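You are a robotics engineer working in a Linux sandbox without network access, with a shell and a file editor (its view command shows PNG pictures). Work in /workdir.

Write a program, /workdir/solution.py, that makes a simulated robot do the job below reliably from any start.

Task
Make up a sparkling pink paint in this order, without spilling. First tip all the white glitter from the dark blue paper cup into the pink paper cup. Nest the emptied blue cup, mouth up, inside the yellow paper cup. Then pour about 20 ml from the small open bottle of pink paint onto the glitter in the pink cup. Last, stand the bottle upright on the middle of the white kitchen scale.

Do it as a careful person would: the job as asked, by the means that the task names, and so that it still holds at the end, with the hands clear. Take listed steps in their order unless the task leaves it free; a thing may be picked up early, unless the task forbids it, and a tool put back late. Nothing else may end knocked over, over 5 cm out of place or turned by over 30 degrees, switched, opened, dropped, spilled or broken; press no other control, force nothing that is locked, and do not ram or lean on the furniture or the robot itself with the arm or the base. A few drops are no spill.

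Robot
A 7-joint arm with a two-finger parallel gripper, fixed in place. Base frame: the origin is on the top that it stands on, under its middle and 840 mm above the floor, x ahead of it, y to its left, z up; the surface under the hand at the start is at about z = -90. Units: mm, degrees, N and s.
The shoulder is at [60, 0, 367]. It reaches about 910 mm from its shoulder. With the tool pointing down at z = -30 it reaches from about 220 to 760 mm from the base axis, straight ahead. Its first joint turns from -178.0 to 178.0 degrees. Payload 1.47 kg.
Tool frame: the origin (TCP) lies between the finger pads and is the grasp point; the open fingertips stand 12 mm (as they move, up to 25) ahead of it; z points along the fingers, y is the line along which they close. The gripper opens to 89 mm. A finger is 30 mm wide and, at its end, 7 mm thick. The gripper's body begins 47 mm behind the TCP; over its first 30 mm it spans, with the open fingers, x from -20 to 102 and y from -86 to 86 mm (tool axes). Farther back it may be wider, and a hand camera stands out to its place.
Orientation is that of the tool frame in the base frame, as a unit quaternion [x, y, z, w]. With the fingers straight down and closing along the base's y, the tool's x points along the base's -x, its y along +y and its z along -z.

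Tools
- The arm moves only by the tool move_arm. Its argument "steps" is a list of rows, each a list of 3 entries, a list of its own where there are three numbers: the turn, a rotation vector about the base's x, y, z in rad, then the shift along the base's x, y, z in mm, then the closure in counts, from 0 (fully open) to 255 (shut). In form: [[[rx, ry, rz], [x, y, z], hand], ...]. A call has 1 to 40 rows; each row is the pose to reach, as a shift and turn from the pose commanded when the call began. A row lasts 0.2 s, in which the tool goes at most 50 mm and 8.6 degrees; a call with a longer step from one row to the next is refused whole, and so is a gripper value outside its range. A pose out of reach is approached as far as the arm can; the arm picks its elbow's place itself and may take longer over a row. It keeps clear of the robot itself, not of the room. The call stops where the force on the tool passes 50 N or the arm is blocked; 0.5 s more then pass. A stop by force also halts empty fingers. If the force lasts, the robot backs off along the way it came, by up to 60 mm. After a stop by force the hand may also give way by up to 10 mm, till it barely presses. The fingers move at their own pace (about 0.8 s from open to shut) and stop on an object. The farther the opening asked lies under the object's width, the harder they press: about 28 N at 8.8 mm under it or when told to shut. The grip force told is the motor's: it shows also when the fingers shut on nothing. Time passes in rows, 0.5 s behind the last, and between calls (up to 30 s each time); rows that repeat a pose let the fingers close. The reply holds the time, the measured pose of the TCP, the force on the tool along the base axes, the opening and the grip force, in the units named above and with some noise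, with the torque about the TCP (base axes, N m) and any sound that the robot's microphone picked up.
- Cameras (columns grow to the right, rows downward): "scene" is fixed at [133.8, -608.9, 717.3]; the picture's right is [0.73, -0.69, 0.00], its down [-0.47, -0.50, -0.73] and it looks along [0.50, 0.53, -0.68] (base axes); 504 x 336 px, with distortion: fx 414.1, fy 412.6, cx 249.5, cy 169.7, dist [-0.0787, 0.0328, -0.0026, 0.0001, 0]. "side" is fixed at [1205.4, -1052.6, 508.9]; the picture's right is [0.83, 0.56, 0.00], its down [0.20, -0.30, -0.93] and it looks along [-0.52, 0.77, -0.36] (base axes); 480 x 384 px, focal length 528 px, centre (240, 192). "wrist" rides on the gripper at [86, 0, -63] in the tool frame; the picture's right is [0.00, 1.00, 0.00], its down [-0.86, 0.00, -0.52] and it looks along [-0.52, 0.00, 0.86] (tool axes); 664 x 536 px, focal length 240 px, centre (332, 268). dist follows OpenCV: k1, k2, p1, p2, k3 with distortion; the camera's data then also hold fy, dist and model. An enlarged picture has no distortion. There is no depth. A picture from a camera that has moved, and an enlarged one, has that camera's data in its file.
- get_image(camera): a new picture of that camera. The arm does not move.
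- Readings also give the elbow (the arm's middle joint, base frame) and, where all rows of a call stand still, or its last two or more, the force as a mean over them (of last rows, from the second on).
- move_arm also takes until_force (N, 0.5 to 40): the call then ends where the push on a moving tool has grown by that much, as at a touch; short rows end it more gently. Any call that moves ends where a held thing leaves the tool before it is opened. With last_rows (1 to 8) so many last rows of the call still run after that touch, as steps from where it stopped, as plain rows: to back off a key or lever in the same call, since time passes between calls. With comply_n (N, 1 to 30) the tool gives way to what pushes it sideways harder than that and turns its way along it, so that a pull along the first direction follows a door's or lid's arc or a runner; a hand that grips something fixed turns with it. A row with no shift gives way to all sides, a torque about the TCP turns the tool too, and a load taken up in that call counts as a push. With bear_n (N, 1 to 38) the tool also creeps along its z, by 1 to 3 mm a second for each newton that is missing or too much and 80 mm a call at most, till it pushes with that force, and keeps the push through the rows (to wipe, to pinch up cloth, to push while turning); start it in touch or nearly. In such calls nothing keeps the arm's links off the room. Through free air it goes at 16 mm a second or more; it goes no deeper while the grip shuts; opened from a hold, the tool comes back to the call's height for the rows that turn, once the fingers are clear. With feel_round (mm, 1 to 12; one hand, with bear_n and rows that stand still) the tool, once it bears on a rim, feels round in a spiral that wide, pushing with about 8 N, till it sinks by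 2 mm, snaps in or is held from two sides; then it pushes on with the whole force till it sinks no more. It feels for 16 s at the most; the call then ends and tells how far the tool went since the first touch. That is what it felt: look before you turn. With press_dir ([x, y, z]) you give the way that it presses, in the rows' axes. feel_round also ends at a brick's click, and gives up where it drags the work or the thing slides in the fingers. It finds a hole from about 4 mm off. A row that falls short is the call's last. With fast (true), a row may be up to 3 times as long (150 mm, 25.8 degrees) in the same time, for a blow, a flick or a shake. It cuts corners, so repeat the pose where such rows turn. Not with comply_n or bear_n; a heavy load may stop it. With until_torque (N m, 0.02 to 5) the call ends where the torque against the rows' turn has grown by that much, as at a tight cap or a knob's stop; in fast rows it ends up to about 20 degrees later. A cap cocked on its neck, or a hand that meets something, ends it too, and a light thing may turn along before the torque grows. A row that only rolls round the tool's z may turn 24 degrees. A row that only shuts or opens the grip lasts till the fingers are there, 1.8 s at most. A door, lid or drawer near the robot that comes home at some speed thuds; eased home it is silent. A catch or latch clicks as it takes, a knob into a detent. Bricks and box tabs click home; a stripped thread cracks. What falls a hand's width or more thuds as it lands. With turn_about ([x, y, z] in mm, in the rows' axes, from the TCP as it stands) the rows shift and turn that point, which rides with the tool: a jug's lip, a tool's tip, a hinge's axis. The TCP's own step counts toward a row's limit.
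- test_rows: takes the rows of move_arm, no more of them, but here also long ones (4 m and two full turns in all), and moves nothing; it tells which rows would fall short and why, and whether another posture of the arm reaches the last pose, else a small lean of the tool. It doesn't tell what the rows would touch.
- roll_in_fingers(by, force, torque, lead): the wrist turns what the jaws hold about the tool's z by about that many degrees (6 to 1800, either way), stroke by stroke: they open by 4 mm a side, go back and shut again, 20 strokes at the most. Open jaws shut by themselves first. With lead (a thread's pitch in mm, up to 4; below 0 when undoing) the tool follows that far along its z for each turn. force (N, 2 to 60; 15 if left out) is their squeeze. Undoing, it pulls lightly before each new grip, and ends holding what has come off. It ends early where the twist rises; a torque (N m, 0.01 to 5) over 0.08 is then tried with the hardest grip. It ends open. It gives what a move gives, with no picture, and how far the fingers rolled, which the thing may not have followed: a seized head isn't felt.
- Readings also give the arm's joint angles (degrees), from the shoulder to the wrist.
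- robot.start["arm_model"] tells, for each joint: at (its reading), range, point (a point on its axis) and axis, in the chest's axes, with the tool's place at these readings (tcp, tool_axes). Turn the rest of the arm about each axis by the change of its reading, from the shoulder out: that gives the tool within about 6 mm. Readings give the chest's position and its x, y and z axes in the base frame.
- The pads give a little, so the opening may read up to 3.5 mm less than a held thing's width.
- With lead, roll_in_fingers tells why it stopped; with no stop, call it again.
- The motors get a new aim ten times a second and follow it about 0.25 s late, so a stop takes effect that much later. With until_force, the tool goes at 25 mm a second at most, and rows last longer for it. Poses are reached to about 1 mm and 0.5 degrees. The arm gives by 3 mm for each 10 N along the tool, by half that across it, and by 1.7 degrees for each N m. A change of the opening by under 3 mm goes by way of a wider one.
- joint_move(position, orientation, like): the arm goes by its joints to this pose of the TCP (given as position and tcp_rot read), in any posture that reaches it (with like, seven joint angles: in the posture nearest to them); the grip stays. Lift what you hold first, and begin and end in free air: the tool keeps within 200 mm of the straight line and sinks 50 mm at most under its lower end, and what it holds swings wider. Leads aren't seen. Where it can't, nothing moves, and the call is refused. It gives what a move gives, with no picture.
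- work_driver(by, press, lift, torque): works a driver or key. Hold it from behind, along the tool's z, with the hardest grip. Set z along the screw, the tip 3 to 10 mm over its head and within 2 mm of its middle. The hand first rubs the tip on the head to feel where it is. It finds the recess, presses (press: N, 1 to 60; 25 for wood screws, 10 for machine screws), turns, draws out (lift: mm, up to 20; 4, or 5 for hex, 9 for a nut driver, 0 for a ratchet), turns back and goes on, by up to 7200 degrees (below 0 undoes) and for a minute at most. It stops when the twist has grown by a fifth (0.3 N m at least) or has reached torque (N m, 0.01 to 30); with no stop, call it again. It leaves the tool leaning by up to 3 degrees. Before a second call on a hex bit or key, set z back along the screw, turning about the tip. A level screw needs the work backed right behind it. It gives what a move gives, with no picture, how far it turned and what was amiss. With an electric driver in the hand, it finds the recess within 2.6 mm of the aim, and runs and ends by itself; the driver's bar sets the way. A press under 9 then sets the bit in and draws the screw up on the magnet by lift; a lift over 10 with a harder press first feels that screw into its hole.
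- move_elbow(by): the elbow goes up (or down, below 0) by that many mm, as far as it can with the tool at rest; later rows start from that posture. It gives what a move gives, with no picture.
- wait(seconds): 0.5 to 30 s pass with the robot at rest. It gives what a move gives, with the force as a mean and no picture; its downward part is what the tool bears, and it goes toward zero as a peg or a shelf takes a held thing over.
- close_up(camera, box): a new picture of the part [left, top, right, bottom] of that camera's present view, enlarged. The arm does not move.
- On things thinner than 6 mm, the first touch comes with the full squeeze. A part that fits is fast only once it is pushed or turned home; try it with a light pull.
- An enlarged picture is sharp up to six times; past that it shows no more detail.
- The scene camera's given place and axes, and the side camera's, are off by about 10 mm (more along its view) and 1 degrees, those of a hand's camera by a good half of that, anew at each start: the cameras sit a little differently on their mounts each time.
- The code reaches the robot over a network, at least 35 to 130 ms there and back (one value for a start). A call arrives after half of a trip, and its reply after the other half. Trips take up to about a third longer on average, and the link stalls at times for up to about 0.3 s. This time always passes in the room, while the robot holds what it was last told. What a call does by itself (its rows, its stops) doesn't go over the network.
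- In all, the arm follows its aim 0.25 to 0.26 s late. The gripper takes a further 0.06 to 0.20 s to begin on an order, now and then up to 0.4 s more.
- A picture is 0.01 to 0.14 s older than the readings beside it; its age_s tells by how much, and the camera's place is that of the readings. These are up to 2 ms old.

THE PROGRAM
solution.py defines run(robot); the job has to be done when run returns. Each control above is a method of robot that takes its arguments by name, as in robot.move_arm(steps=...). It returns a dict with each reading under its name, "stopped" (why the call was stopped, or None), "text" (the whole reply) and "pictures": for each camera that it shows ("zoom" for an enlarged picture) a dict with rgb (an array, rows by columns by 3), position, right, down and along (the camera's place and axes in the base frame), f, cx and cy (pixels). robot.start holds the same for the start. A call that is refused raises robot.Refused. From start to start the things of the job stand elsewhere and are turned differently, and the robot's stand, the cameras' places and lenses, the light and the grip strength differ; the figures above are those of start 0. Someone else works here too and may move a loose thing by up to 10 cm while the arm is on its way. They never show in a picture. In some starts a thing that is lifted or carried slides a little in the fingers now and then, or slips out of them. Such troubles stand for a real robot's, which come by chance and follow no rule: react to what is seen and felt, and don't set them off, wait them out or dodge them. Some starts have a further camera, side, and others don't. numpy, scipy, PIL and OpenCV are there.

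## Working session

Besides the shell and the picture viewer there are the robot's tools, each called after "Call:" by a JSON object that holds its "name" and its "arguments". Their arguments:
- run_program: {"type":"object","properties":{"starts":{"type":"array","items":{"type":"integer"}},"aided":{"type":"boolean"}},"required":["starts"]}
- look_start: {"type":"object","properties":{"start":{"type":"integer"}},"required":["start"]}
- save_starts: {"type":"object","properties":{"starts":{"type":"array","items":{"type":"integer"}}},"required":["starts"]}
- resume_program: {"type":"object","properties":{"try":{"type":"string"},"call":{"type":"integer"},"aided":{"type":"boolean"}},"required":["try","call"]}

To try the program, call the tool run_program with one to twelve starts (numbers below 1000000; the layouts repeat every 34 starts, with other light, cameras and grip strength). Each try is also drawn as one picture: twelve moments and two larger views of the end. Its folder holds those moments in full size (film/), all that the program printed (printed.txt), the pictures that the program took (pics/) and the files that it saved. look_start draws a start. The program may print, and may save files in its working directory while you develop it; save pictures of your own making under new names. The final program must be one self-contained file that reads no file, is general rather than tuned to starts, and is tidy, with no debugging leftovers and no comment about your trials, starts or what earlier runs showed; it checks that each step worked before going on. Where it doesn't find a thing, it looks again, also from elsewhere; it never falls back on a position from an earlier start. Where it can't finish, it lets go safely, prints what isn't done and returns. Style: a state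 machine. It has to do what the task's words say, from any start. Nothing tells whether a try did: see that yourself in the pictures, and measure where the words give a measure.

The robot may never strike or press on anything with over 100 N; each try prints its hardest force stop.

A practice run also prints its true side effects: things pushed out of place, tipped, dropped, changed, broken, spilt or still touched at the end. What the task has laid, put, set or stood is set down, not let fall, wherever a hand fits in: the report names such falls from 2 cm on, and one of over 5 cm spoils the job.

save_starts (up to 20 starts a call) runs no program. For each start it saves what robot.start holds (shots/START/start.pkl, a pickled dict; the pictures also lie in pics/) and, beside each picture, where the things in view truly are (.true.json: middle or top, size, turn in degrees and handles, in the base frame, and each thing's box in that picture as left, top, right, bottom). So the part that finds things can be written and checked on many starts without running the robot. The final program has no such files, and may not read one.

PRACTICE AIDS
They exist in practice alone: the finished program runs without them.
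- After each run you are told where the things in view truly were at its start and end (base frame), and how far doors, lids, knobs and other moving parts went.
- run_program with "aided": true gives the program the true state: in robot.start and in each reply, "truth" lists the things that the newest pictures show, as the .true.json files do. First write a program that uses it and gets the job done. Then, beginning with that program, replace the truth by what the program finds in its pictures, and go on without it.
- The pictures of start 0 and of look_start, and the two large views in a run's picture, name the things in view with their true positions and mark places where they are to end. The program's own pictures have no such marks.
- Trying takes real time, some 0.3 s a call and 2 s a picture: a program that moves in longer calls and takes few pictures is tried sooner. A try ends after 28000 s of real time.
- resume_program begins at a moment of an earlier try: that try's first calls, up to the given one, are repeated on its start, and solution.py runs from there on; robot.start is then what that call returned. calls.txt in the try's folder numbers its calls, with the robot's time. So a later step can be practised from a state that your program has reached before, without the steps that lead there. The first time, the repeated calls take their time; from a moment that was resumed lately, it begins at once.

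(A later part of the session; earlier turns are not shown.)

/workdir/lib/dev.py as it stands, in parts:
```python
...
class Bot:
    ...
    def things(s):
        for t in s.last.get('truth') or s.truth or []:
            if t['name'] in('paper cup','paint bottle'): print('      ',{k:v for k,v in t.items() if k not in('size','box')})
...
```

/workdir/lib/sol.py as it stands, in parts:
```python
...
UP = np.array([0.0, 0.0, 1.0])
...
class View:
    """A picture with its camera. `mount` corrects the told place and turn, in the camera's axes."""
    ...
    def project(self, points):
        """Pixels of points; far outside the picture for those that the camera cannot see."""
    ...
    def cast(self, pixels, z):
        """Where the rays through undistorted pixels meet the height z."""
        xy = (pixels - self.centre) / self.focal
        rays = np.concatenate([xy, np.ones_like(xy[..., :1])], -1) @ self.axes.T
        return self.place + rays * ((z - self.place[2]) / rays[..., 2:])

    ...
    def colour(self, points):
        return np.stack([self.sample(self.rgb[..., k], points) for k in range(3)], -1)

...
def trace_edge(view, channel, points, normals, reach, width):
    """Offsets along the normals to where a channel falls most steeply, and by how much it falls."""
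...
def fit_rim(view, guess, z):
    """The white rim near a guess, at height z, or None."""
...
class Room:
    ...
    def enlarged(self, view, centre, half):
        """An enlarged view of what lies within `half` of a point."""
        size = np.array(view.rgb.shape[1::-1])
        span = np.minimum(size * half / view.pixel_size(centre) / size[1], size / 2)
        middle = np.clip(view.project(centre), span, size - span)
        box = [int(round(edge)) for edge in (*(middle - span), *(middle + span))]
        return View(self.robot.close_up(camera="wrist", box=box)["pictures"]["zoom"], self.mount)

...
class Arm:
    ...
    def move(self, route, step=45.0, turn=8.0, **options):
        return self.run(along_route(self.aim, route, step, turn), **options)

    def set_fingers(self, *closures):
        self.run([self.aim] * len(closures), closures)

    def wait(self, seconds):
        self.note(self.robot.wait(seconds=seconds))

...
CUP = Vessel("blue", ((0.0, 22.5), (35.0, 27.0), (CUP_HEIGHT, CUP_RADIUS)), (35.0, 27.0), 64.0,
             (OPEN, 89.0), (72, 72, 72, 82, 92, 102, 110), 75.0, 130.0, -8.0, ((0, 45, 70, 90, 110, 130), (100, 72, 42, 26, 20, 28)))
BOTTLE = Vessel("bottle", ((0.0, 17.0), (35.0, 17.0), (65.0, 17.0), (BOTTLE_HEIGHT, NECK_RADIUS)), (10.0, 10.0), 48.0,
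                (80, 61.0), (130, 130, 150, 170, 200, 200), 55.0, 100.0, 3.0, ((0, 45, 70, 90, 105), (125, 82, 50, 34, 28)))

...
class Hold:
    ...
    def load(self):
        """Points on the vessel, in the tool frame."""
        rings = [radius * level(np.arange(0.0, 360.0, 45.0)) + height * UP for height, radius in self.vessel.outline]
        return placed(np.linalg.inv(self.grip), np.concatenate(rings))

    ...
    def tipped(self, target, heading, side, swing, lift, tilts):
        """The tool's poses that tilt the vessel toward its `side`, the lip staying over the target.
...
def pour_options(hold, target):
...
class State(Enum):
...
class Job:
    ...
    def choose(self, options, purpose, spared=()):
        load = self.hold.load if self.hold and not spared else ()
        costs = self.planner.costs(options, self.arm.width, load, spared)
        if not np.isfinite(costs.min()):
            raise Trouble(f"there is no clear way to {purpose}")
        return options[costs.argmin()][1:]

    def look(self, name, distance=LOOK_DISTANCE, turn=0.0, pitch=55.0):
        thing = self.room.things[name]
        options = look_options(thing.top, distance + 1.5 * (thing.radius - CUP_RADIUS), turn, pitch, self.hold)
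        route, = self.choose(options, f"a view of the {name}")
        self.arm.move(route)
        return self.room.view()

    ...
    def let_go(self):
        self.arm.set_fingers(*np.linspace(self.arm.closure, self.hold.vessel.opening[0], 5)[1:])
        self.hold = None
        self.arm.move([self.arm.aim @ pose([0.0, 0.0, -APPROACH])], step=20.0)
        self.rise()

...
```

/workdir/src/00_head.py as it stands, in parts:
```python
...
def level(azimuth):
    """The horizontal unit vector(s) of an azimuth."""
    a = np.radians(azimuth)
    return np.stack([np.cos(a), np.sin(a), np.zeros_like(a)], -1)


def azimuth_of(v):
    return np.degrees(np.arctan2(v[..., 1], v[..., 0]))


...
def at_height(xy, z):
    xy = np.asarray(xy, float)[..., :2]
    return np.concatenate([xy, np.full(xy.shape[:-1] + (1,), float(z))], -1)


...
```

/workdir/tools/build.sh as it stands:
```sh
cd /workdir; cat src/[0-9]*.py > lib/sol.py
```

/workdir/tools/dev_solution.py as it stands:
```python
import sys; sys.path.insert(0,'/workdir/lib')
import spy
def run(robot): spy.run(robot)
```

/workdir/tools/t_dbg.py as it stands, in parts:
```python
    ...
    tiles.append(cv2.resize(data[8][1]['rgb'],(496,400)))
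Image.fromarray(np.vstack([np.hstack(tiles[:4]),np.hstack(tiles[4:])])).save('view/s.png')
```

```bash
cd /workdir && paste runs/018_start*/log.txt
```

```text
0 1.3 49.9/6.5 1.0 49.9/4.8 49.9/5.2 -48.0	0 1.2 50.4/7.0 0.9 49.3/5.5 49.3/5.0 -47.0	0 1.4 49.7/6.3 1.0 49.7/5.5 49.7/5.1 -47.0
0 1.4 49.7/6.7 1.0 49.8/5.4 49.8/5.1 -47.0	0 1.2 49.7/7.2 1.0 49.6/5.3 49.6/5.8 -47.0	0 1.4 50.0/6.2 1.1 49.8/5.2 49.8/5.1 -47.0
0 1.2 49.8/7.1 1.0 49.7/5.0 49.7/4.9 -47.0	0 1.4 49.9/6.5 0.9 49.9/5.9 49.9/5.5 -47.0	0 1.2 50.2/7.9 1.0 49.3/5.5 49.3/5.4 -47.0
0 2.0 49.8/5.5 0.9 49.8/5.7 49.8/4.9 -47.0	0 1.6 50.1/7.1 0.9 49.5/5.4 49.5/5.7 -48.0	0 1.4 50.1/6.4 1.1 49.6/5.3 49.6/6.0 -46.0
0 1.7 50.2/6.1 1.0 49.5/6.4 49.5/5.3 -48.0	0 1.4 50.2/6.8 0.9 49.4/4.8 49.4/5.2 -47.0	0 1.4 50.0/5.6 1.1 50.0/5.2 50.0/5.2 -47.0
0 1.3 49.9/6.5 1.0 49.8/5.1 49.8/5.5 -47.0	0 1.9 50.2/5.4 1.0 49.7/5.0 49.7/5.7 -47.0	0 2.1 50.2/5.8 1.2 50.2/4.9 50.2/4.6 -47.0
0 1.2 50.4/7.4 0.9 49.6/5.3 49.6/5.4 -47.0	0 1.2 50.5/7.6 1.0 49.6/5.7 49.6/5.0 -48.0	0 1.4 49.8/6.5 1.0 49.6/5.2 49.6/5.5 -47.0
0 1.3 49.9/6.6 1.0 49.6/5.2 49.6/5.2 -48.0	0 1.2 49.9/7.3 0.9 49.4/4.9 49.4/5.4 -47.0	0 1.2 49.9/6.8 1.0 49.6/5.3 49.6/5.5 -48.0
0 1.5 50.0/6.3 0.9 49.5/5.0 49.5/5.1 -48.0	0 1.2 50.2/7.8 0.9 49.4/5.4 49.4/5.0 -48.0	0 1.4 49.7/6.5 1.0 49.7/5.4 49.7/5.1 -47.0
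0 2.3 50.1/5.2 1.1 49.7/4.6 49.7/4.8 -47.0	0 1.2 50.1/6.9 0.9 49.8/5.1 49.8/4.7 -47.0	0 2.0 49.9/5.3 1.1 49.9/4.7 49.9/4.7 -47.0
0 1.3 49.9/6.4 1.0 49.9/4.6 49.9/4.4 -48.0	0 1.4 49.9/5.6 0.9 49.8/5.5 49.8/4.9 -48.0	0 1.4 50.2/7.0 1.1 49.6/5.7 49.6/4.8 -47.0
0 1.4 49.6/6.0 1.0 49.6/4.8 49.6/5.0 -47.0	0 1.2 50.1/6.5 0.9 49.7/4.8 49.7/5.4 -47.0	0 1.4 49.3/5.8 1.1 49.3/4.4 49.3/5.2 -47.0
0 1.4 49.6/6.0 0.9 49.6/4.4 49.6/5.0 -48.0	0 1.4 50.2/5.4 0.9 49.4/5.3 49.4/6.1 -47.0	0 1.5 49.4/6.8 1.2 49.4/4.9 49.4/5.0 -48.0
0 1.4 49.2/6.0 0.9 49.3/5.1 49.3/5.1 -49.0	0 1.4 49.4/6.1 0.9 49.4/5.4 49.4/4.7 -47.0	0 1.4 49.7/5.6 1.2 49.7/4.5 49.7/5.0 -48.0
moved [626.0, -12.0, -54.0] [666.0, -95.0, -54.0]	1 1.3 49.5/5.7 1.0 49.5/5.7 49.5/4.9 -49.0	1 1.4 49.4/5.7 1.1 49.4/5.3 49.4/5.5 -47.0
1 1.3 49.8/5.3 1.0 49.4/5.6 49.4/6.1 -48.0	1 1.3 49.7/5.0 1.0 49.7/4.7 49.7/5.1 -48.0	1 1.4 50.0/5.6 1.1 50.0/5.0 50.0/5.1 -48.0
1 1.3 50.1/5.5 1.0 50.1/5.7 50.1/4.9 -48.0	1 1.4 49.8/5.5 0.9 49.8/4.7 49.8/5.1 -48.0	1 1.5 49.5/5.5 1.0 49.5/4.9 49.5/5.0 -47.0
1 1.2 50.3/5.2 1.0 49.6/5.0 49.6/5.5 -47.0	1 1.3 49.7/6.0 1.0 49.2/4.7 49.7/4.8 -47.0	1 1.5 49.2/5.5 1.0 49.2/5.1 49.2/5.0 -48.0
1 1.2 49.8/6.3 0.9 49.8/5.1 49.8/5.4 -48.0	1 1.3 49.1/5.3 1.0 49.1/4.9 49.1/5.5 -47.0	1 1.5 49.1/6.0 1.0 49.1/5.2 49.1/4.8 -48.0
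1 1.3 49.9/5.2 1.0 49.9/4.9 49.9/5.2 -48.0	1 1.4 49.0/4.9 0.9 49.0/5.6 49.0/5.1 -46.0	1 1.5 49.3/5.4 1.0 49.3/4.5 49.3/4.5 -45.0
1 1.4 50.0/5.0 0.9 50.0/5.3 50.0/5.7 -47.0	1 1.4 49.2/5.6 0.9 49.2/4.8 49.2/4.9 -47.0	1 1.3 49.6/6.1 1.0 49.0/5.1 49.0/5.1 -48.0
1 1.8 49.7/5.6 1.0 49.7/5.6 49.7/5.4 -48.0	1 1.4 49.0/5.5 0.9 49.0/4.8 49.0/4.4 -48.0	1 1.4 49.5/5.7 1.1 49.0/5.8 49.0/5.3 -49.0
1 1.3 50.1/5.3 1.0 49.7/5.7 49.7/5.5 -48.0	1 2.0 49.1/5.4 1.0 49.1/5.6 49.1/5.2 -48.0	1 1.4 49.8/6.4 1.1 49.8/4.8 49.3/5.4 -48.0
1 1.4 50.1/5.6 1.0 50.1/4.6 50.1/5.0 -48.0	1 1.2 50.0/5.8 1.0 49.2/5.2 49.2/5.5 -48.0	1 1.5 49.5/5.1 1.0 49.2/4.9 49.2/5.0 -49.0
1 1.2 49.8/5.0 1.0 49.7/4.8 49.7/5.5 -48.0	1 1.1 49.5/5.5 1.0 49.5/4.8 49.5/4.4 -48.0	1 1.7 49.0/5.3 1.0 49.0/5.1 49.0/5.0 -47.0
1 1.2 49.6/6.3 1.0 49.6/5.2 49.6/5.5 -48.0	1 1.4 49.3/5.7 1.0 49.3/5.0 49.3/5.2 -47.0	1 1.5 49.2/5.3 1.1 52.4/11.1 48.8/5.3 -47.0
1 1.4 49.5/5.5 1.0 49.5/5.3 49.5/5.6 -47.0	1 1.9 48.9/5.3 1.0 48.9/5.5 48.9/5.6 -47.0	1 1.5 49.2/5.4 1.0 49.2/5.2 49.2/5.3 -48.0
1 1.2 50.3/6.1 1.0 49.6/5.8 49.6/5.9 -49.0	1 1.8 48.8/5.7 1.0 48.8/5.0 48.8/5.2 -48.0	1 1.4 49.6/5.4 1.1 49.6/4.7 49.6/5.3 -48.0
1 1.4 49.7/5.7 1.0 49.7/5.2 49.7/5.5 -47.0	2 1.9 49.7/5.7 1.0 49.7/4.9 49.7/4.9 -47.0	2 1.4 49.9/6.5 1.1 49.9/5.4 49.9/4.9 -48.0
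2 1.4 49.4/5.6 1.0 49.2/4.8 49.2/5.3 -48.0	2 1.3 49.7/5.6 1.0 49.3/5.1 49.3/5.3 -48.0	2 1.4 49.8/5.7 1.1 49.8/5.3 49.8/5.1 -45.0
2 2.0 49.9/5.0 0.9 49.9/4.4 49.3/5.1 -47.0	2 1.3 49.9/6.3 1.0 49.3/5.5 49.3/5.2 -48.0	2 1.5 49.7/6.9 1.0 49.1/5.9 49.1/4.7 -48.0
2 1.4 49.8/6.1 0.9 49.3/5.0 49.3/4.9 -48.0	2 1.3 49.5/5.7 1.0 49.5/5.2 49.5/4.8 -47.0	2 1.4 49.4/5.7 1.1 49.3/4.1 49.3/4.6 -48.0
2 1.3 49.5/5.9 1.0 49.3/4.9 49.3/5.1 -47.0	2 1.3 49.4/6.4 1.0 49.3/5.1 49.3/5.2 -48.0	2 1.9 49.7/5.3 1.1 49.7/4.6 49.7/4.8 -48.0
2 1.3 49.5/5.6 1.0 49.4/5.0 49.4/4.3 -48.0	2 1.3 49.5/5.8 1.0 49.2/4.8 49.2/5.3 -47.0	2 1.5 49.6/5.9 1.0 49.0/4.8 49.0/4.6 -50.0
2 1.4 49.7/6.5 0.9 49.7/5.1 49.7/5.5 -47.0	2 1.3 49.6/5.5 1.0 49.4/5.4 49.4/5.3 -47.0	2 1.4 49.5/6.7 1.0 49.5/4.6 49.5/5.5 -47.0
2 1.3 49.5/6.1 1.0 49.3/4.9 49.3/4.7 -48.0	2 1.3 49.6/5.8 1.0 48.9/5.1 48.9/5.1 -48.0	2 1.2 49.8/7.5 1.0 49.1/4.9 49.1/5.2 -48.0
2 1.4 49.4/5.9 1.0 49.1/4.9 49.1/5.2 -48.0	2 2.0 49.4/5.2 0.9 49.3/5.3 49.3/4.8 -48.0	2 1.4 49.8/5.9 1.1 49.8/4.9 49.8/4.5 -49.0
2 1.4 49.4/5.5 0.9 49.0/4.7 49.8/4.9 -47.0	2 1.3 49.3/5.9 1.0 49.3/5.1 49.3/4.5 -48.0	2 1.5 49.7/5.9 1.0 49.0/4.9 49.0/4.5 -47.0
2 1.3 49.7/6.2 1.0 49.1/4.0 49.1/4.7 -47.0	2 1.3 49.7/6.1 1.0 48.9/4.5 48.9/5.4 -47.0	2 1.4 49.7/5.8 1.1 49.7/4.6 49.7/4.5 -47.0
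2 1.3 49.3/5.8 1.0 49.3/5.0 49.3/4.5 -47.0	2 1.3 49.5/6.3 1.0 49.2/4.9 49.2/4.8 -47.0	2 1.5 49.8/6.0 1.0 49.5/5.2 49.5/4.6 -48.0
2 2.0 49.5/5.2 0.9 49.5/4.9 49.5/4.9 -48.0	2 1.3 49.7/5.9 1.0 49.3/5.4 49.3/4.9 -48.0	2 1.2 49.5/7.1 1.0 49.2/4.6 49.2/5.1 -48.0
2 1.4 49.9/5.6 1.0 49.1/5.2 49.1/4.8 -47.0	2 1.3 49.6/5.6 1.0 49.3/5.1 49.3/5.1 -48.0	2 1.4 49.4/5.4 1.1 49.4/5.0 49.4/4.8 -47.0
2 1.2 49.9/7.1 0.9 49.7/4.6 49.0/5.2 -47.0		
```

```bash
cd /workdir && cp tools/dev_solution.py solution.py && cat > tools/t_level.py <<'EOF'
import sys,pickle; sys.path.insert(0,'/workdir/lib')
import numpy as np, sol as S, cv2
from PIL import Image
np.set_printoptions(precision=2,suppress=True,linewidth=200)
ims=[]
for run in sys.argv[1:]:
    P=pickle.load(open(f'runs/{run}/pics.pkl','rb'))
    for p in P:
        if p['cam']!='zoom': continue
        v=S.View(p['pic'],p['mount']); tz=p['tz']
        foot=p['things']['pink']
        rim=S.fit_rim(v,foot,tz+S.RIM_HEIGHT)
        if rim is None:
            ims.append(cv2.resize(p['pic']['rgb'],(400,323))); continue
        # unwrap the inner wall: rows = height, columns = azimuth round the far side
        away=S.azimuth_of(S.at_height(rim.centre,0)-v.place)
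        az=away+np.linspace(-180,180,400); hs=np.linspace(40,0,323)
        r=21.5+0.125*(hs-6)
        pts=S.at_height(rim.centre,tz)+hs[:,None,None]*S.UP+r[:,None,None]*S.level(az)[None]
        im=np.nan_to_num(v.colour(pts)).astype(np.uint8).copy()
        for h in range(0,40,5): cv2.putText(im,f'-{h}',(0,int((40-h)/40*322)+4),0,0.4,(0,255,0))
        ims.append(im); print(run,p['n'],p['ctx'],p['pic']['rgb'].shape,rim.centre,round(rim.radius,2),'cam',v.place-S.at_height(rim.centre,tz))
while len(ims)%5: ims.append(ims[0]*0)
Image.fromarray(np.vstack([np.hstack(ims[k:k+5]) for k in range(0,len(ims),5)])).save('view/s.png')
EOF
python3 tools/t_level.py 011_start0 011_start5 011_start6
```

```text
011_start0 53 take_bottle/enlarged (536, 664, 3) [ 606.24 -216.99] 31.06 cam [-44.38  27.1  237.53]
011_start0 77 pour_paint/enlarged (536, 664, 3) [ 606.72 -217.59] 31.18 cam [-44.14 -51.98 180.12]
011_start0 81 pour_paint/enlarged (536, 664, 3) [ 605.98 -217.24] 31.08 cam [-70.32  38.96 286.52]
011_start0 96 stand_bottle/enlarged (536, 664, 3) [ 606.12 -217.49] 31.03 cam [-45.91  33.84 237.82]
011_start5 53 take_bottle/enlarged (536, 664, 3) [ 624.83 -118.45] 30.98 cam [-47.4   10.63 233.01]
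011_start5 77 pour_paint/enlarged (536, 664, 3) [ 624.57 -117.56] 31.01 cam [-39.83  39.4  191.13]
011_start5 81 pour_paint/enlarged (536, 664, 3) [ 624.73 -118.48] 31.05 cam [-89.92  18.   285.44]
011_start5 96 stand_bottle/enlarged (536, 664, 3) [ 624.75 -118.44] 31.02 cam [-49.26   7.5  234.72]
011_start6 53 take_bottle/enlarged (536, 664, 3) [626.89 -12.78] 31.18 cam [-54.87  -2.73 224.89]
011_start6 77 pour_paint/enlarged (536, 664, 3) [624.82 -12.53] 31.2 cam [-38.6   36.36 176.77]
011_start6 81 pour_paint/enlarged (536, 664, 3) [626.85 -12.64] 31.19 cam [-93.24   0.43 274.61]
011_start6 96 stand_bottle/enlarged (536, 664, 3) [626.78 -12.53] 31.16 cam [-54.66  -3.08 224.09]
```

View /workdir/view/s.png

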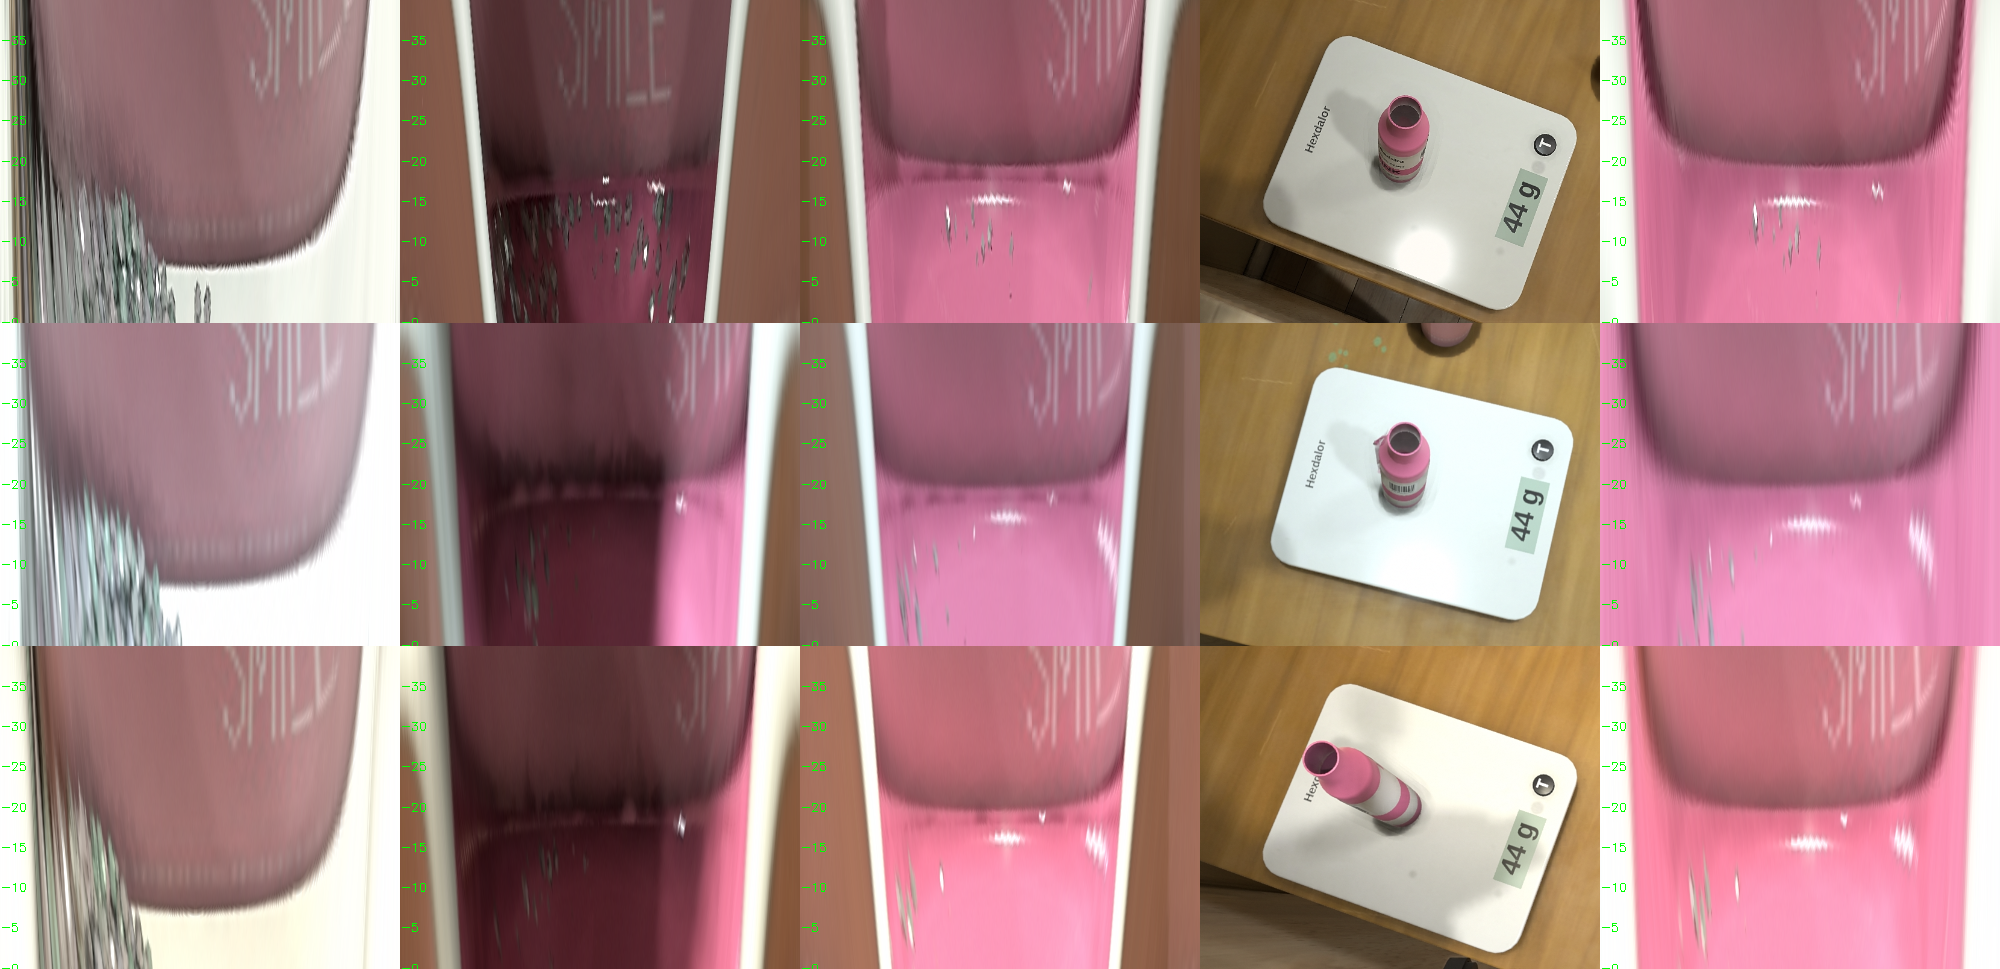

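```bash
cd /workdir && cat > tools/t_level2.py <<'EOF'
import sys,pickle; sys.path.insert(0,'/workdir/lib')
import numpy as np, sol as S, cv2
from scipy.optimize import least_squares
np.set_printoptions(precision=2,suppress=True,linewidth=200)
def fit(v,c,tz,h,r,channel,span):
    away=S.azimuth_of(S.at_height(c,0)-v.place); out=S.level(away+np.arange(-span,span+1,3.0))
    for reach in (2.5,1.2,1.0):
        pts=S.at_height(c,tz+h)+r*out
        off,st=S.trace_edge(v,channel,pts,out,reach,0.5)
        ok=st>0.4*np.percentile(st,80); px=v.project(pts+off[:,None]*out)[ok]
        f=least_squares(lambda x:np.linalg.norm(v.cast(px,tz+x[0])[:,:2]-c,axis=1)-x[1],[h,r],loss='cauchy',f_scale=0.1); h,r=f.x
    return f.x,ok.sum(),np.median(np.abs(f.fun))
for run in sys.argv[1:]:
    P=pickle.load(open(f'runs/{run}/pics.pkl','rb'))
    for p in P:
        if p['cam']!='zoom': continue
        v=S.View(p['pic'],p['mount']); tz=p['tz']
        rim=S.fit_rim(v,p['things']['pink'],tz+S.RIM_HEIGHT)
        if rim is None: continue
        if 'take_bottle' in p['ctx']: print(run,p['n'],'floor',fit(v,rim.centre,tz,4,22.5,v.whiteness,110),round(tz,2))
        else: print(run,p['n'],'paint',fit(v,rim.centre,tz,17,24,np.log(v.rgb[...,0]+10),100),fit(v,rim.centre,tz,17,24,v.pinkness,100))
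EOF
python3 tools/t_level2.py 011_start0 011_start5 011_start6; python3 - <<'EOF'
import pickle
for f in('/workdir/runs/006_start6/a6.pkl','/workdir/runs/007_start6/a7.pkl'):
    d=pickle.load(open(f,'rb')); print(type(d),len(d), list(d.keys())[:30] if isinstance(d,dict) else [type(x) for x in d[:3]])
EOF
cat runs/006_start6/printed.txt | cut -c1-200 | tail -30
```

```text
011_start0 53 floor (array([ 4.4 , 22.36]), np.int64(55), np.float64(0.021599372454506494)) -89.75
011_start0 77 paint (array([17.27, 23.22]), np.int64(40), np.float64(0.21216314890568988)) (array([16.72, 23.75]), np.int64(61), np.float64(0.17911517038262303))
011_start0 81 paint (array([18.61, 23.5 ]), np.int64(67), np.float64(0.031620007050893406)) (array([18.42, 23.78]), np.int64(67), np.float64(0.1167666993428611))
011_start0 96 paint (array([18.5 , 23.49]), np.int64(67), np.float64(0.0486785828110925)) (array([18.51, 23.72]), np.int64(67), np.float64(0.04709444193385792))
011_start5 53 floor (array([ 4.64, 22.53]), np.int64(57), np.float64(0.018204036386556766)) -89.47
011_start5 77 paint (array([19.52, 23.37]), np.int64(67), np.float64(0.1067368358601648)) (array([20.13, 22.21]), np.int64(49), np.float64(0.05781001225386717))
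011_start5 81 paint (array([18.95, 23.5 ]), np.int64(67), np.float64(0.03459532421445033)) (array([18.86, 23.7 ]), np.int64(66), np.float64(0.06985127118412393))
011_start5 96 paint (array([19.12, 23.42]), np.int64(67), np.float64(0.049201128321644916)) (array([19.05, 23.65]), np.int64(67), np.float64(0.047601181453796215))
011_start6 53 floor (array([ 4.05, 22.64]), np.int64(63), np.float64(0.025887419683428448)) -89.63
011_start6 77 paint (array([18.12, 23.61]), np.int64(63), np.float64(0.13204393769067835)) (array([20.31, 23.27]), np.int64(56), np.float64(0.14160627541624216))
011_start6 81 paint (array([18.79, 23.58]), np.int64(67), np.float64(0.05367521534631692)) (array([18.69, 23.79]), np.int64(66), np.float64(0.0754339285638963))
011_start6 96 paint (array([18.71, 23.58]), np.int64(67), np.float64(0.043187113032743696)) (array([18.52, 23.85]), np.int64(66), np.float64(0.04675017811045912))
<class 'tuple'> 2 [<class 'dict'>, <class 'dict'>]
<class 'tuple'> 2 [<class 'dict'>, <class 'dict'>]
       {'name': 'paper cup', 'centre': [723.0, -168.0, -54.0], 'yaw': -56.0, 'tilt': 0, 'foot_top_z': [-90.0, -19.0]}
       {'name': 'paper cup', 'centre': [626.0, -12.0, -54.0], 'yaw': 163.0, 'tilt': 0, 'foot_top_z': [-90.0, -19.0]}
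       {'name': 'paper cup', 'centre': [620.0, 110.0, -54.0], 'yaw': -134.0, 'tilt': 0, 'foot_top_z': [-90.0, -19.0]}
       {'name': 'paint bottle', 'centre': [607.0, -304.0, 84.0], 'yaw': 27.0, 'tilt': 0, 'foot_top_z': [40.0, 128.0]}
weight [-0.04, -0.02, -0.7] [0.01, -0.02, -0.63]
p0           t=83.1 p=[614.5, 0.7, 50.6] err=[-0.6 -0.3 -0.4] aerr=0.4 F=[0.4, -0.2, -0.9] w=33.1 gf=27.5 q=[-7.8, 54.0, 9.0, 131.0, 3.8, -54.7, -9.5]  
phi45        t=87.5 p=[633.3, 29.1, 29.8] err=[-0.3 -0.9  0.7] aerr=0.3 F=[0.6, 1.0, -2.1] w=33.1 gf=27.6 q=[-14.9, 54.2, 26.4, 121.8, 31.2, -35.8, 26.8]  
weight [-0.01, 0.03, -0.67]
phi55        t=120.0 p=[643.5, 29.4, 23.1] err=[-0.1 -1.   0.5] aerr=0.3 F=[0.1, 0.6, -0.7] w=33.1 gf=27.9 q=[-19.3, 59.9, 31.8, 118.8, 30.9, -41.0, 37.0]  
weight [0.03, -0.01, -0.67]
phi60        t=152.2 p=[648.9, 29.0, 20.1] err=[ 0.9 -0.7  0.5] aerr=0.3 F=[-0.6, -0.4, -1.5] w=33.1 gf=27.3 q=[-22.2, 63.6, 34.7, 117.7, 28.0, -44.9, 42.4]  
weight [0.04, 0.05, -0.61]
phi65        t=184.2 p=[652.6, 29.0, 16.9] err=[0.7 0.5 0.2] aerr=0.3 F=[-0.1, -0.2, -0.9] w=33.1 gf=27.5 q=[-24.8, 67.2, 37.1, 116.8, 24.7, -48.1, 47.1]  
weight [0.02, -0.03, -0.66]
phi70        t=216.3 p=[655.1, 27.5, 14.2] err=[0.1 0.4 0.4] aerr=0.3 F=[0.2, -0.1, -0.7] w=33.1 gf=27.5 q=[-27.1, 71.4, 39.0, 116.0, 20.5, -52.6, 51.9]  
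weight [0.02, 0.02, -0.73]
phi75        t=248.3 p=[657.5, 25.1, 13.3] err=[-0.  -0.4 -0. ] aerr=0.2 F=[0.4, -0.2, -0.6] w=33.1 gf=27.6 q=[-29.5, 74.9, 40.6, 115.4, 16.0, -55.8, 56.1]  
weight [0.0, -0.02, -0.65]
phi80        t=280.4 p=[659.0, 24.0, 14.1] err=[-0.4  0.2  1.2] aerr=0.2 F=[0.6, 0.6, -0.3] w=33.1 gf=27.6 q=[-31.4, 78.1, 41.7, 114.9, 11.5, -59.0, 59.8]  
weight [0.03, -0.05, -0.56]
phi85        t=312.4 p=[660.7, 22.4, 12.6] err=[0.  0.3 0.1] aerr=0.3 F=[-0.4, 0.1, -0.9] w=33.1 gf=27.2 q=[-33.7, 82.9, 43.1, 113.6, 5.6, -62.5, 62.5]  
weight [-0.01, -0.06, -0.5]
phi90        t=344.5 p=[660.7, 20.5, 12.8] err=[-0.7  0.1  0.8] aerr=0.2 F=[-0.1, 0.3, 1.0] w=33.1 gf=27.3 q=[-35.1, 86.6, 43.7, 112.5, 0.4, -65.7, 66.1]  
weight [-0.04, 0.05, -0.37]
       {'name': 'paper cup', 'centre': [723.0, -168.0, -54.0], 'yaw': -56.0, 'tilt': 0, 'foot_top_z': [-90.0, -19.0]}
       {'name': 'paper cup', 'centre': [626.0, -12.0, -54.0], 'yaw': 163.0, 'tilt': 0, 'foot_top_z': [-90.0, -19.0]}
       {'name': 'paper cup', 'centre': [620.0, 110.0, -54.0], 'yaw': -134.0, 'tilt': 0, 'foot_top_z': [-90.0, -19.0]}
       {'name': 'paint bottle', 'centre': [663.0, 24.0, 13.0], 'yaw': -48.0, 'tilt': 90, 'foot_top_z': [-8.0, 34.0]}
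back         t=382.1 p=[614.8, 1.3, 50.1] err=[-0.3  0.3 -0.9] aerr=0.2 F=[0.0, 0.4, -0.4] w=33.1 gf=26.6 q=[-8.0, 54.3, 9.3, 130.8, 3.5, -55.0, -9.6]  
weight [-0.03, 0.02, -0.31] [0.01, -0.01, -0.38]
```

```bash
cd /workdir && python3 - <<'EOF'
import re
p='src/30_routes.py'; s=open(p).read()
s=s.replace("(72, 72, 72, 82, 92, 102, 110)","(119,)").replace("(130, 130, 150, 170, 200, 200)","(200,)")
open(p,'w').write(s)
p='src/40_job.py'; s=open(p).read()
s=s.replace("self.arm.set_fingers(*np.linspace(self.arm.closure, self.hold.vessel.opening[0], 5)[1:])","self.arm.set_fingers(self.hold.vessel.opening[0])")
open(p,'w').write(s)
EOF
sh tools/build.sh; cat > solution.py <<'EOF'
import sys,os; sys.path.insert(0,'/workdir/lib')
import spy, sol as S, numpy as np
from sol import *
MODE={'6':'std','40':'all','74':'none'}[os.getcwd().split('start')[-1]]
class J(S.Job):
    def take_cup(self): return State.TAKE_BOTTLE
    def pour_paint(self):
        if MODE=='none': return State.STAND_BOTTLE
        if MODE=='std': return super().pour_paint()
        super().pour_paint()
        target = self.locate("pink").top
        route, way = self.choose(pour_options(self.hold, target), "pour")
        self.arm.move(route[:1], step=35.0)
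        self.arm.move(list(self.hold.tipped(target, *way, np.arange(0.0, 56.0, 5.0))))
        self.arm.run(list(self.hold.tipped(target, *way, [62, 69, 76, 83, 90, 97, 104,110,115])))
        self.arm.wait(20.0)
        self.arm.run(list(self.hold.tipped(target, *way, [110,104,97, 90, 83, 76, 69, 62, 55])))
        self.arm.move(list(self.hold.tipped(target, *way, np.arange(50.0, -1.0, -5.0))))
        view = self.look("pink", 170.0)
        self.room.enlarged(view, target - 20 * UP, 50.0)
        return State.STAND_BOTTLE
    def locate(self,name):
        if name=='bottle' and self.room.things[name].foot[2]>-80: return
        return super().locate(name)
def run(robot): spy.run(robot,J)
EOF
```

```text
(no output)
```

Call:
{"name": "run_program", "arguments": {"starts": [6,40,74], "aided": true}}

```text
start 6: the program ran to its end; ended at 86 s after 59 calls; force stops 0; side effects: none; picture: runs/019_start6/film.png
truly, at the start (base frame, mm): paper cup middle [723.0, -168.0, -54.0], turned -56.0 degrees; paper cup middle [626.0, -12.0, -54.0], turned 163.0 degrees; paper cup middle [620.0, 110.0, -54.0], turned -134.0 degrees; paint bottle middle [609.0, -305.0, -46.0], turned 27.0 degrees; kitchen scale pan top [408.0, 28.0, -72.0], turned 0.0 degrees
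truly, at the end (base frame, mm): paper cup middle [723.0, -168.0, -54.0], turned -56.0 degrees; paper cup middle [626.0, -12.0, -54.0], turned 163.0 degrees; paper cup middle [620.0, 110.0, -54.0], turned -134.0 degrees; paint bottle middle [408.0, 26.0, -28.0], turned 136.0 degrees; kitchen scale pan top [408.0, 28.0, -72.0], turned 0.0 degrees; kitchen scale tare button middle [463.0, -76.0, -71.0], slid to -0.0 (shut 0.0, open 2.0); kitchen scale middle [408.0, 10.0, -81.0], turned 0.0 degrees; fabric blossom middle [847.0, -18.0, -84.0], turned 50.0 degrees; fabric blossom middle [846.0, -81.0, -84.0], turned 0.0 degrees; lamp cord middle [713.0, 275.0, -65.0]; lamp plug middle [630.0, 338.0, 70.0], turned 0.0 degrees; paper plate middle [878.0, -50.0, -82.0], turned 0.0 degrees; sponge middle [180.0, 10.0, 16.0]; paper plate middle [878.0, 145.0, -82.0], turned 0.0 degrees
truly, parts that move: kitchen scale tare button slides from 0 (shut) to 2 (open) mm: -0 at the start, -0 to -0 on the way, -0 at the end; lamp button slides from 0 (shut) to 3 (open) mm: -0 at the start, -0 to -0 on the way, -0 at the end

start 40: the program ran to its end; ended at 134 s after 70 calls; force stops 0; side effects: none; picture: runs/019_start40/film.png
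truly, at the start (base frame, mm): paper cup middle [723.0, -168.0, -54.0], turned -56.0 degrees; paper cup middle [626.0, -12.0, -54.0], turned 163.0 degrees; paper cup middle [620.0, 110.0, -54.0], turned -134.0 degrees; paint bottle middle [609.0, -305.0, -46.0], turned 27.0 degrees; kitchen scale pan top [408.0, 28.0, -72.0], turned 0.0 degrees; sponge middle [180.0, 10.0, 16.0]; kitchen scale middle [408.0, 10.0, -81.0], turned 0.0 degrees; kitchen scale tare button middle [463.0, -76.0, -71.0], slid to -0.0 (shut 0.0, open 2.0)
truly, at the end (base frame, mm): paper cup middle [723.0, -168.0, -54.0], turned -56.0 degrees; paper cup middle [626.0, -12.0, -54.0], turned 163.0 degrees; paper cup middle [620.0, 110.0, -54.0], turned -134.0 degrees; paint bottle middle [408.0, 28.0, -28.0], turned 140.0 degrees; kitchen scale pan top [408.0, 28.0, -72.0], turned 0.0 degrees; kitchen scale tare button middle [463.0, -76.0, -71.0], slid to -0.0 (shut 0.0, open 2.0); kitchen scale middle [408.0, 10.0, -81.0], turned 0.0 degrees; fabric blossom middle [847.0, -18.0, -84.0], turned 50.0 degrees; fabric blossom middle [846.0, -81.0, -84.0], turned 0.0 degrees; lamp cord middle [713.0, 275.0, -65.0]; lamp plug middle [630.0, 338.0, 70.0], turned 0.0 degrees; sponge middle [180.0, 10.0, 16.0]; paper plate middle [878.0, -50.0, -82.0], turned 0.0 degrees; fabric blossom middle [911.0, -17.0, -84.0], turned 75.0 degrees; paper plate middle [878.0, 145.0, -82.0], turned 0.0 degrees; fabric blossom middle [912.0, -82.0, -84.0], turned 25.0 degrees
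truly, parts that move: kitchen scale tare button slides from 0 (shut) to 2 (open) mm: -0 at the start, -0 to -0 on the way, -0 at the end; lamp button slides from 0 (shut) to 3 (open) mm: -0 at the start, -0 to -0 on the way, -0 at the end

start 74: the program ran to its end; ended at 70 s after 46 calls; force stops 0; side effects: none; picture: runs/019_start74/film.png
truly, at the start (base frame, mm): paper cup middle [723.0, -168.0, -54.0], turned -56.0 degrees; paper cup middle [626.0, -12.0, -54.0], turned 163.0 degrees; paper cup middle [620.0, 110.0, -54.0], turned -134.0 degrees; paint bottle middle [609.0, -305.0, -46.0], turned 27.0 degrees; kitchen scale pan top [408.0, 28.0, -72.0], turned 0.0 degrees; kitchen scale tare button middle [463.0, -76.0, -71.0], slid to -0.0 (shut 0.0, open 2.0); kitchen scale middle [408.0, 10.0, -81.0], turned 0.0 degrees; sponge middle [180.0, 10.0, 16.0]
truly, at the end (base frame, mm): paper cup middle [723.0, -168.0, -54.0], turned -56.0 degrees; paper cup middle [563.0, -57.0, -54.0], turned 170.0 degrees; paper cup middle [620.0, 110.0, -54.0], turned -134.0 degrees; paint bottle middle [407.0, 26.0, -28.0], turned 136.0 degrees; kitchen scale pan top [408.0, 28.0, -72.0], turned 0.0 degrees; kitchen scale tare button middle [463.0, -76.0, -71.0], slid to -0.0 (shut 0.0, open 2.0); kitchen scale middle [408.0, 10.0, -81.0], turned 0.0 degrees; fabric blossom middle [847.0, -18.0, -84.0], turned 50.0 degrees; fabric blossom middle [846.0, -81.0, -84.0], turned 0.0 degrees; paper plate middle [878.0, -50.0, -82.0], turned 0.0 degrees; sponge middle [180.0, 10.0, 16.0]; lamp cord middle [713.0, 275.0, -65.0]; lamp plug middle [630.0, 338.0, 70.0], turned 0.0 degrees; fabric blossom middle [911.0, -17.0, -84.0],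 turned 75.0 degrees; fabric blossom middle [912.0, -82.0, -84.0], turned 25.0 degrees; paper plate middle [878.0, 145.0, -82.0], turned 0.0 degrees
truly, parts that move: kitchen scale tare button slides from 0 (shut) to 2 (open) mm: -0 at the start, -0 to -0 on the way, -0 at the end
```

```bash
cd /workdir && python3 tools/t_level.py 019_start6 019_start40 019_start74 >/dev/null; python3 tools/t_level2.py 019_start6 019_start40 019_start74; tail -n 3 runs/019*/log.txt | cut -c1-200
```

```text
019_start6 16 floor (array([ 5.11, 22.37]), np.int64(74), np.float64(0.07501898491729797)) -89.97
019_start6 40 paint (array([16.85, 23.28]), np.int64(46), np.float64(0.11778790253112703)) (array([17.29, 23.43]), np.int64(63), np.float64(0.14764415800962283))
019_start6 44 paint (array([17.6 , 23.21]), np.int64(67), np.float64(0.05641238117834391)) (array([17.69, 23.41]), np.int64(64), np.float64(0.049584445051721104))
019_start6 59 paint (array([17.6 , 23.22]), np.int64(67), np.float64(0.04659281659806069)) (array([17.25, 23.55]), np.int64(66), np.float64(0.047754542021809954))
019_start40 16 floor (array([ 4.88, 22.41]), np.int64(74), np.float64(0.03988143467583605)) -88.81
019_start40 40 paint (array([17.05, 23.07]), np.int64(36), np.float64(0.07392919237651441)) (array([16.63, 23.44]), np.int64(65), np.float64(0.09085231476765543))
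019_start40 44 paint (array([17.15, 23.17]), np.int64(67), np.float64(0.04049548891694954)) (array([17.3 , 23.33]), np.int64(66), np.float64(0.04512433750544709))
019_start40 55 paint (array([30.07, 24.93]), np.int64(17), np.float64(0.049439024999792025)) (array([17.9 , 25.87]), np.int64(16), np.float64(0.4343451742456672))
019_start40 70 paint (array([30.43, 24.93]), np.int64(67), np.float64(0.043019230861016666)) (array([24.43, 25.48]), np.int64(15), np.float64(0.21349425039905867))
019_start74 16 floor (array([ 5.39, 22.29]), np.int64(74), np.float64(0.07261976847883922)) -89.12
==> runs/019_start40/log.txt <==
 69 stand_bottle/look            PIC wrist
 70 stand_bottle/enlarged        PIC zoom
END real 365 s

==> runs/019_start6/log.txt <==
 58 stand_bottle/look            PIC wrist
 59 stand_bottle/enlarged        PIC zoom
END real 195 s

==> runs/019_start74/log.txt <==
 45 stand_bottle/look            PIC wrist
 46 stand_bottle/enlarged        PIC zoom
END real 123 s
```

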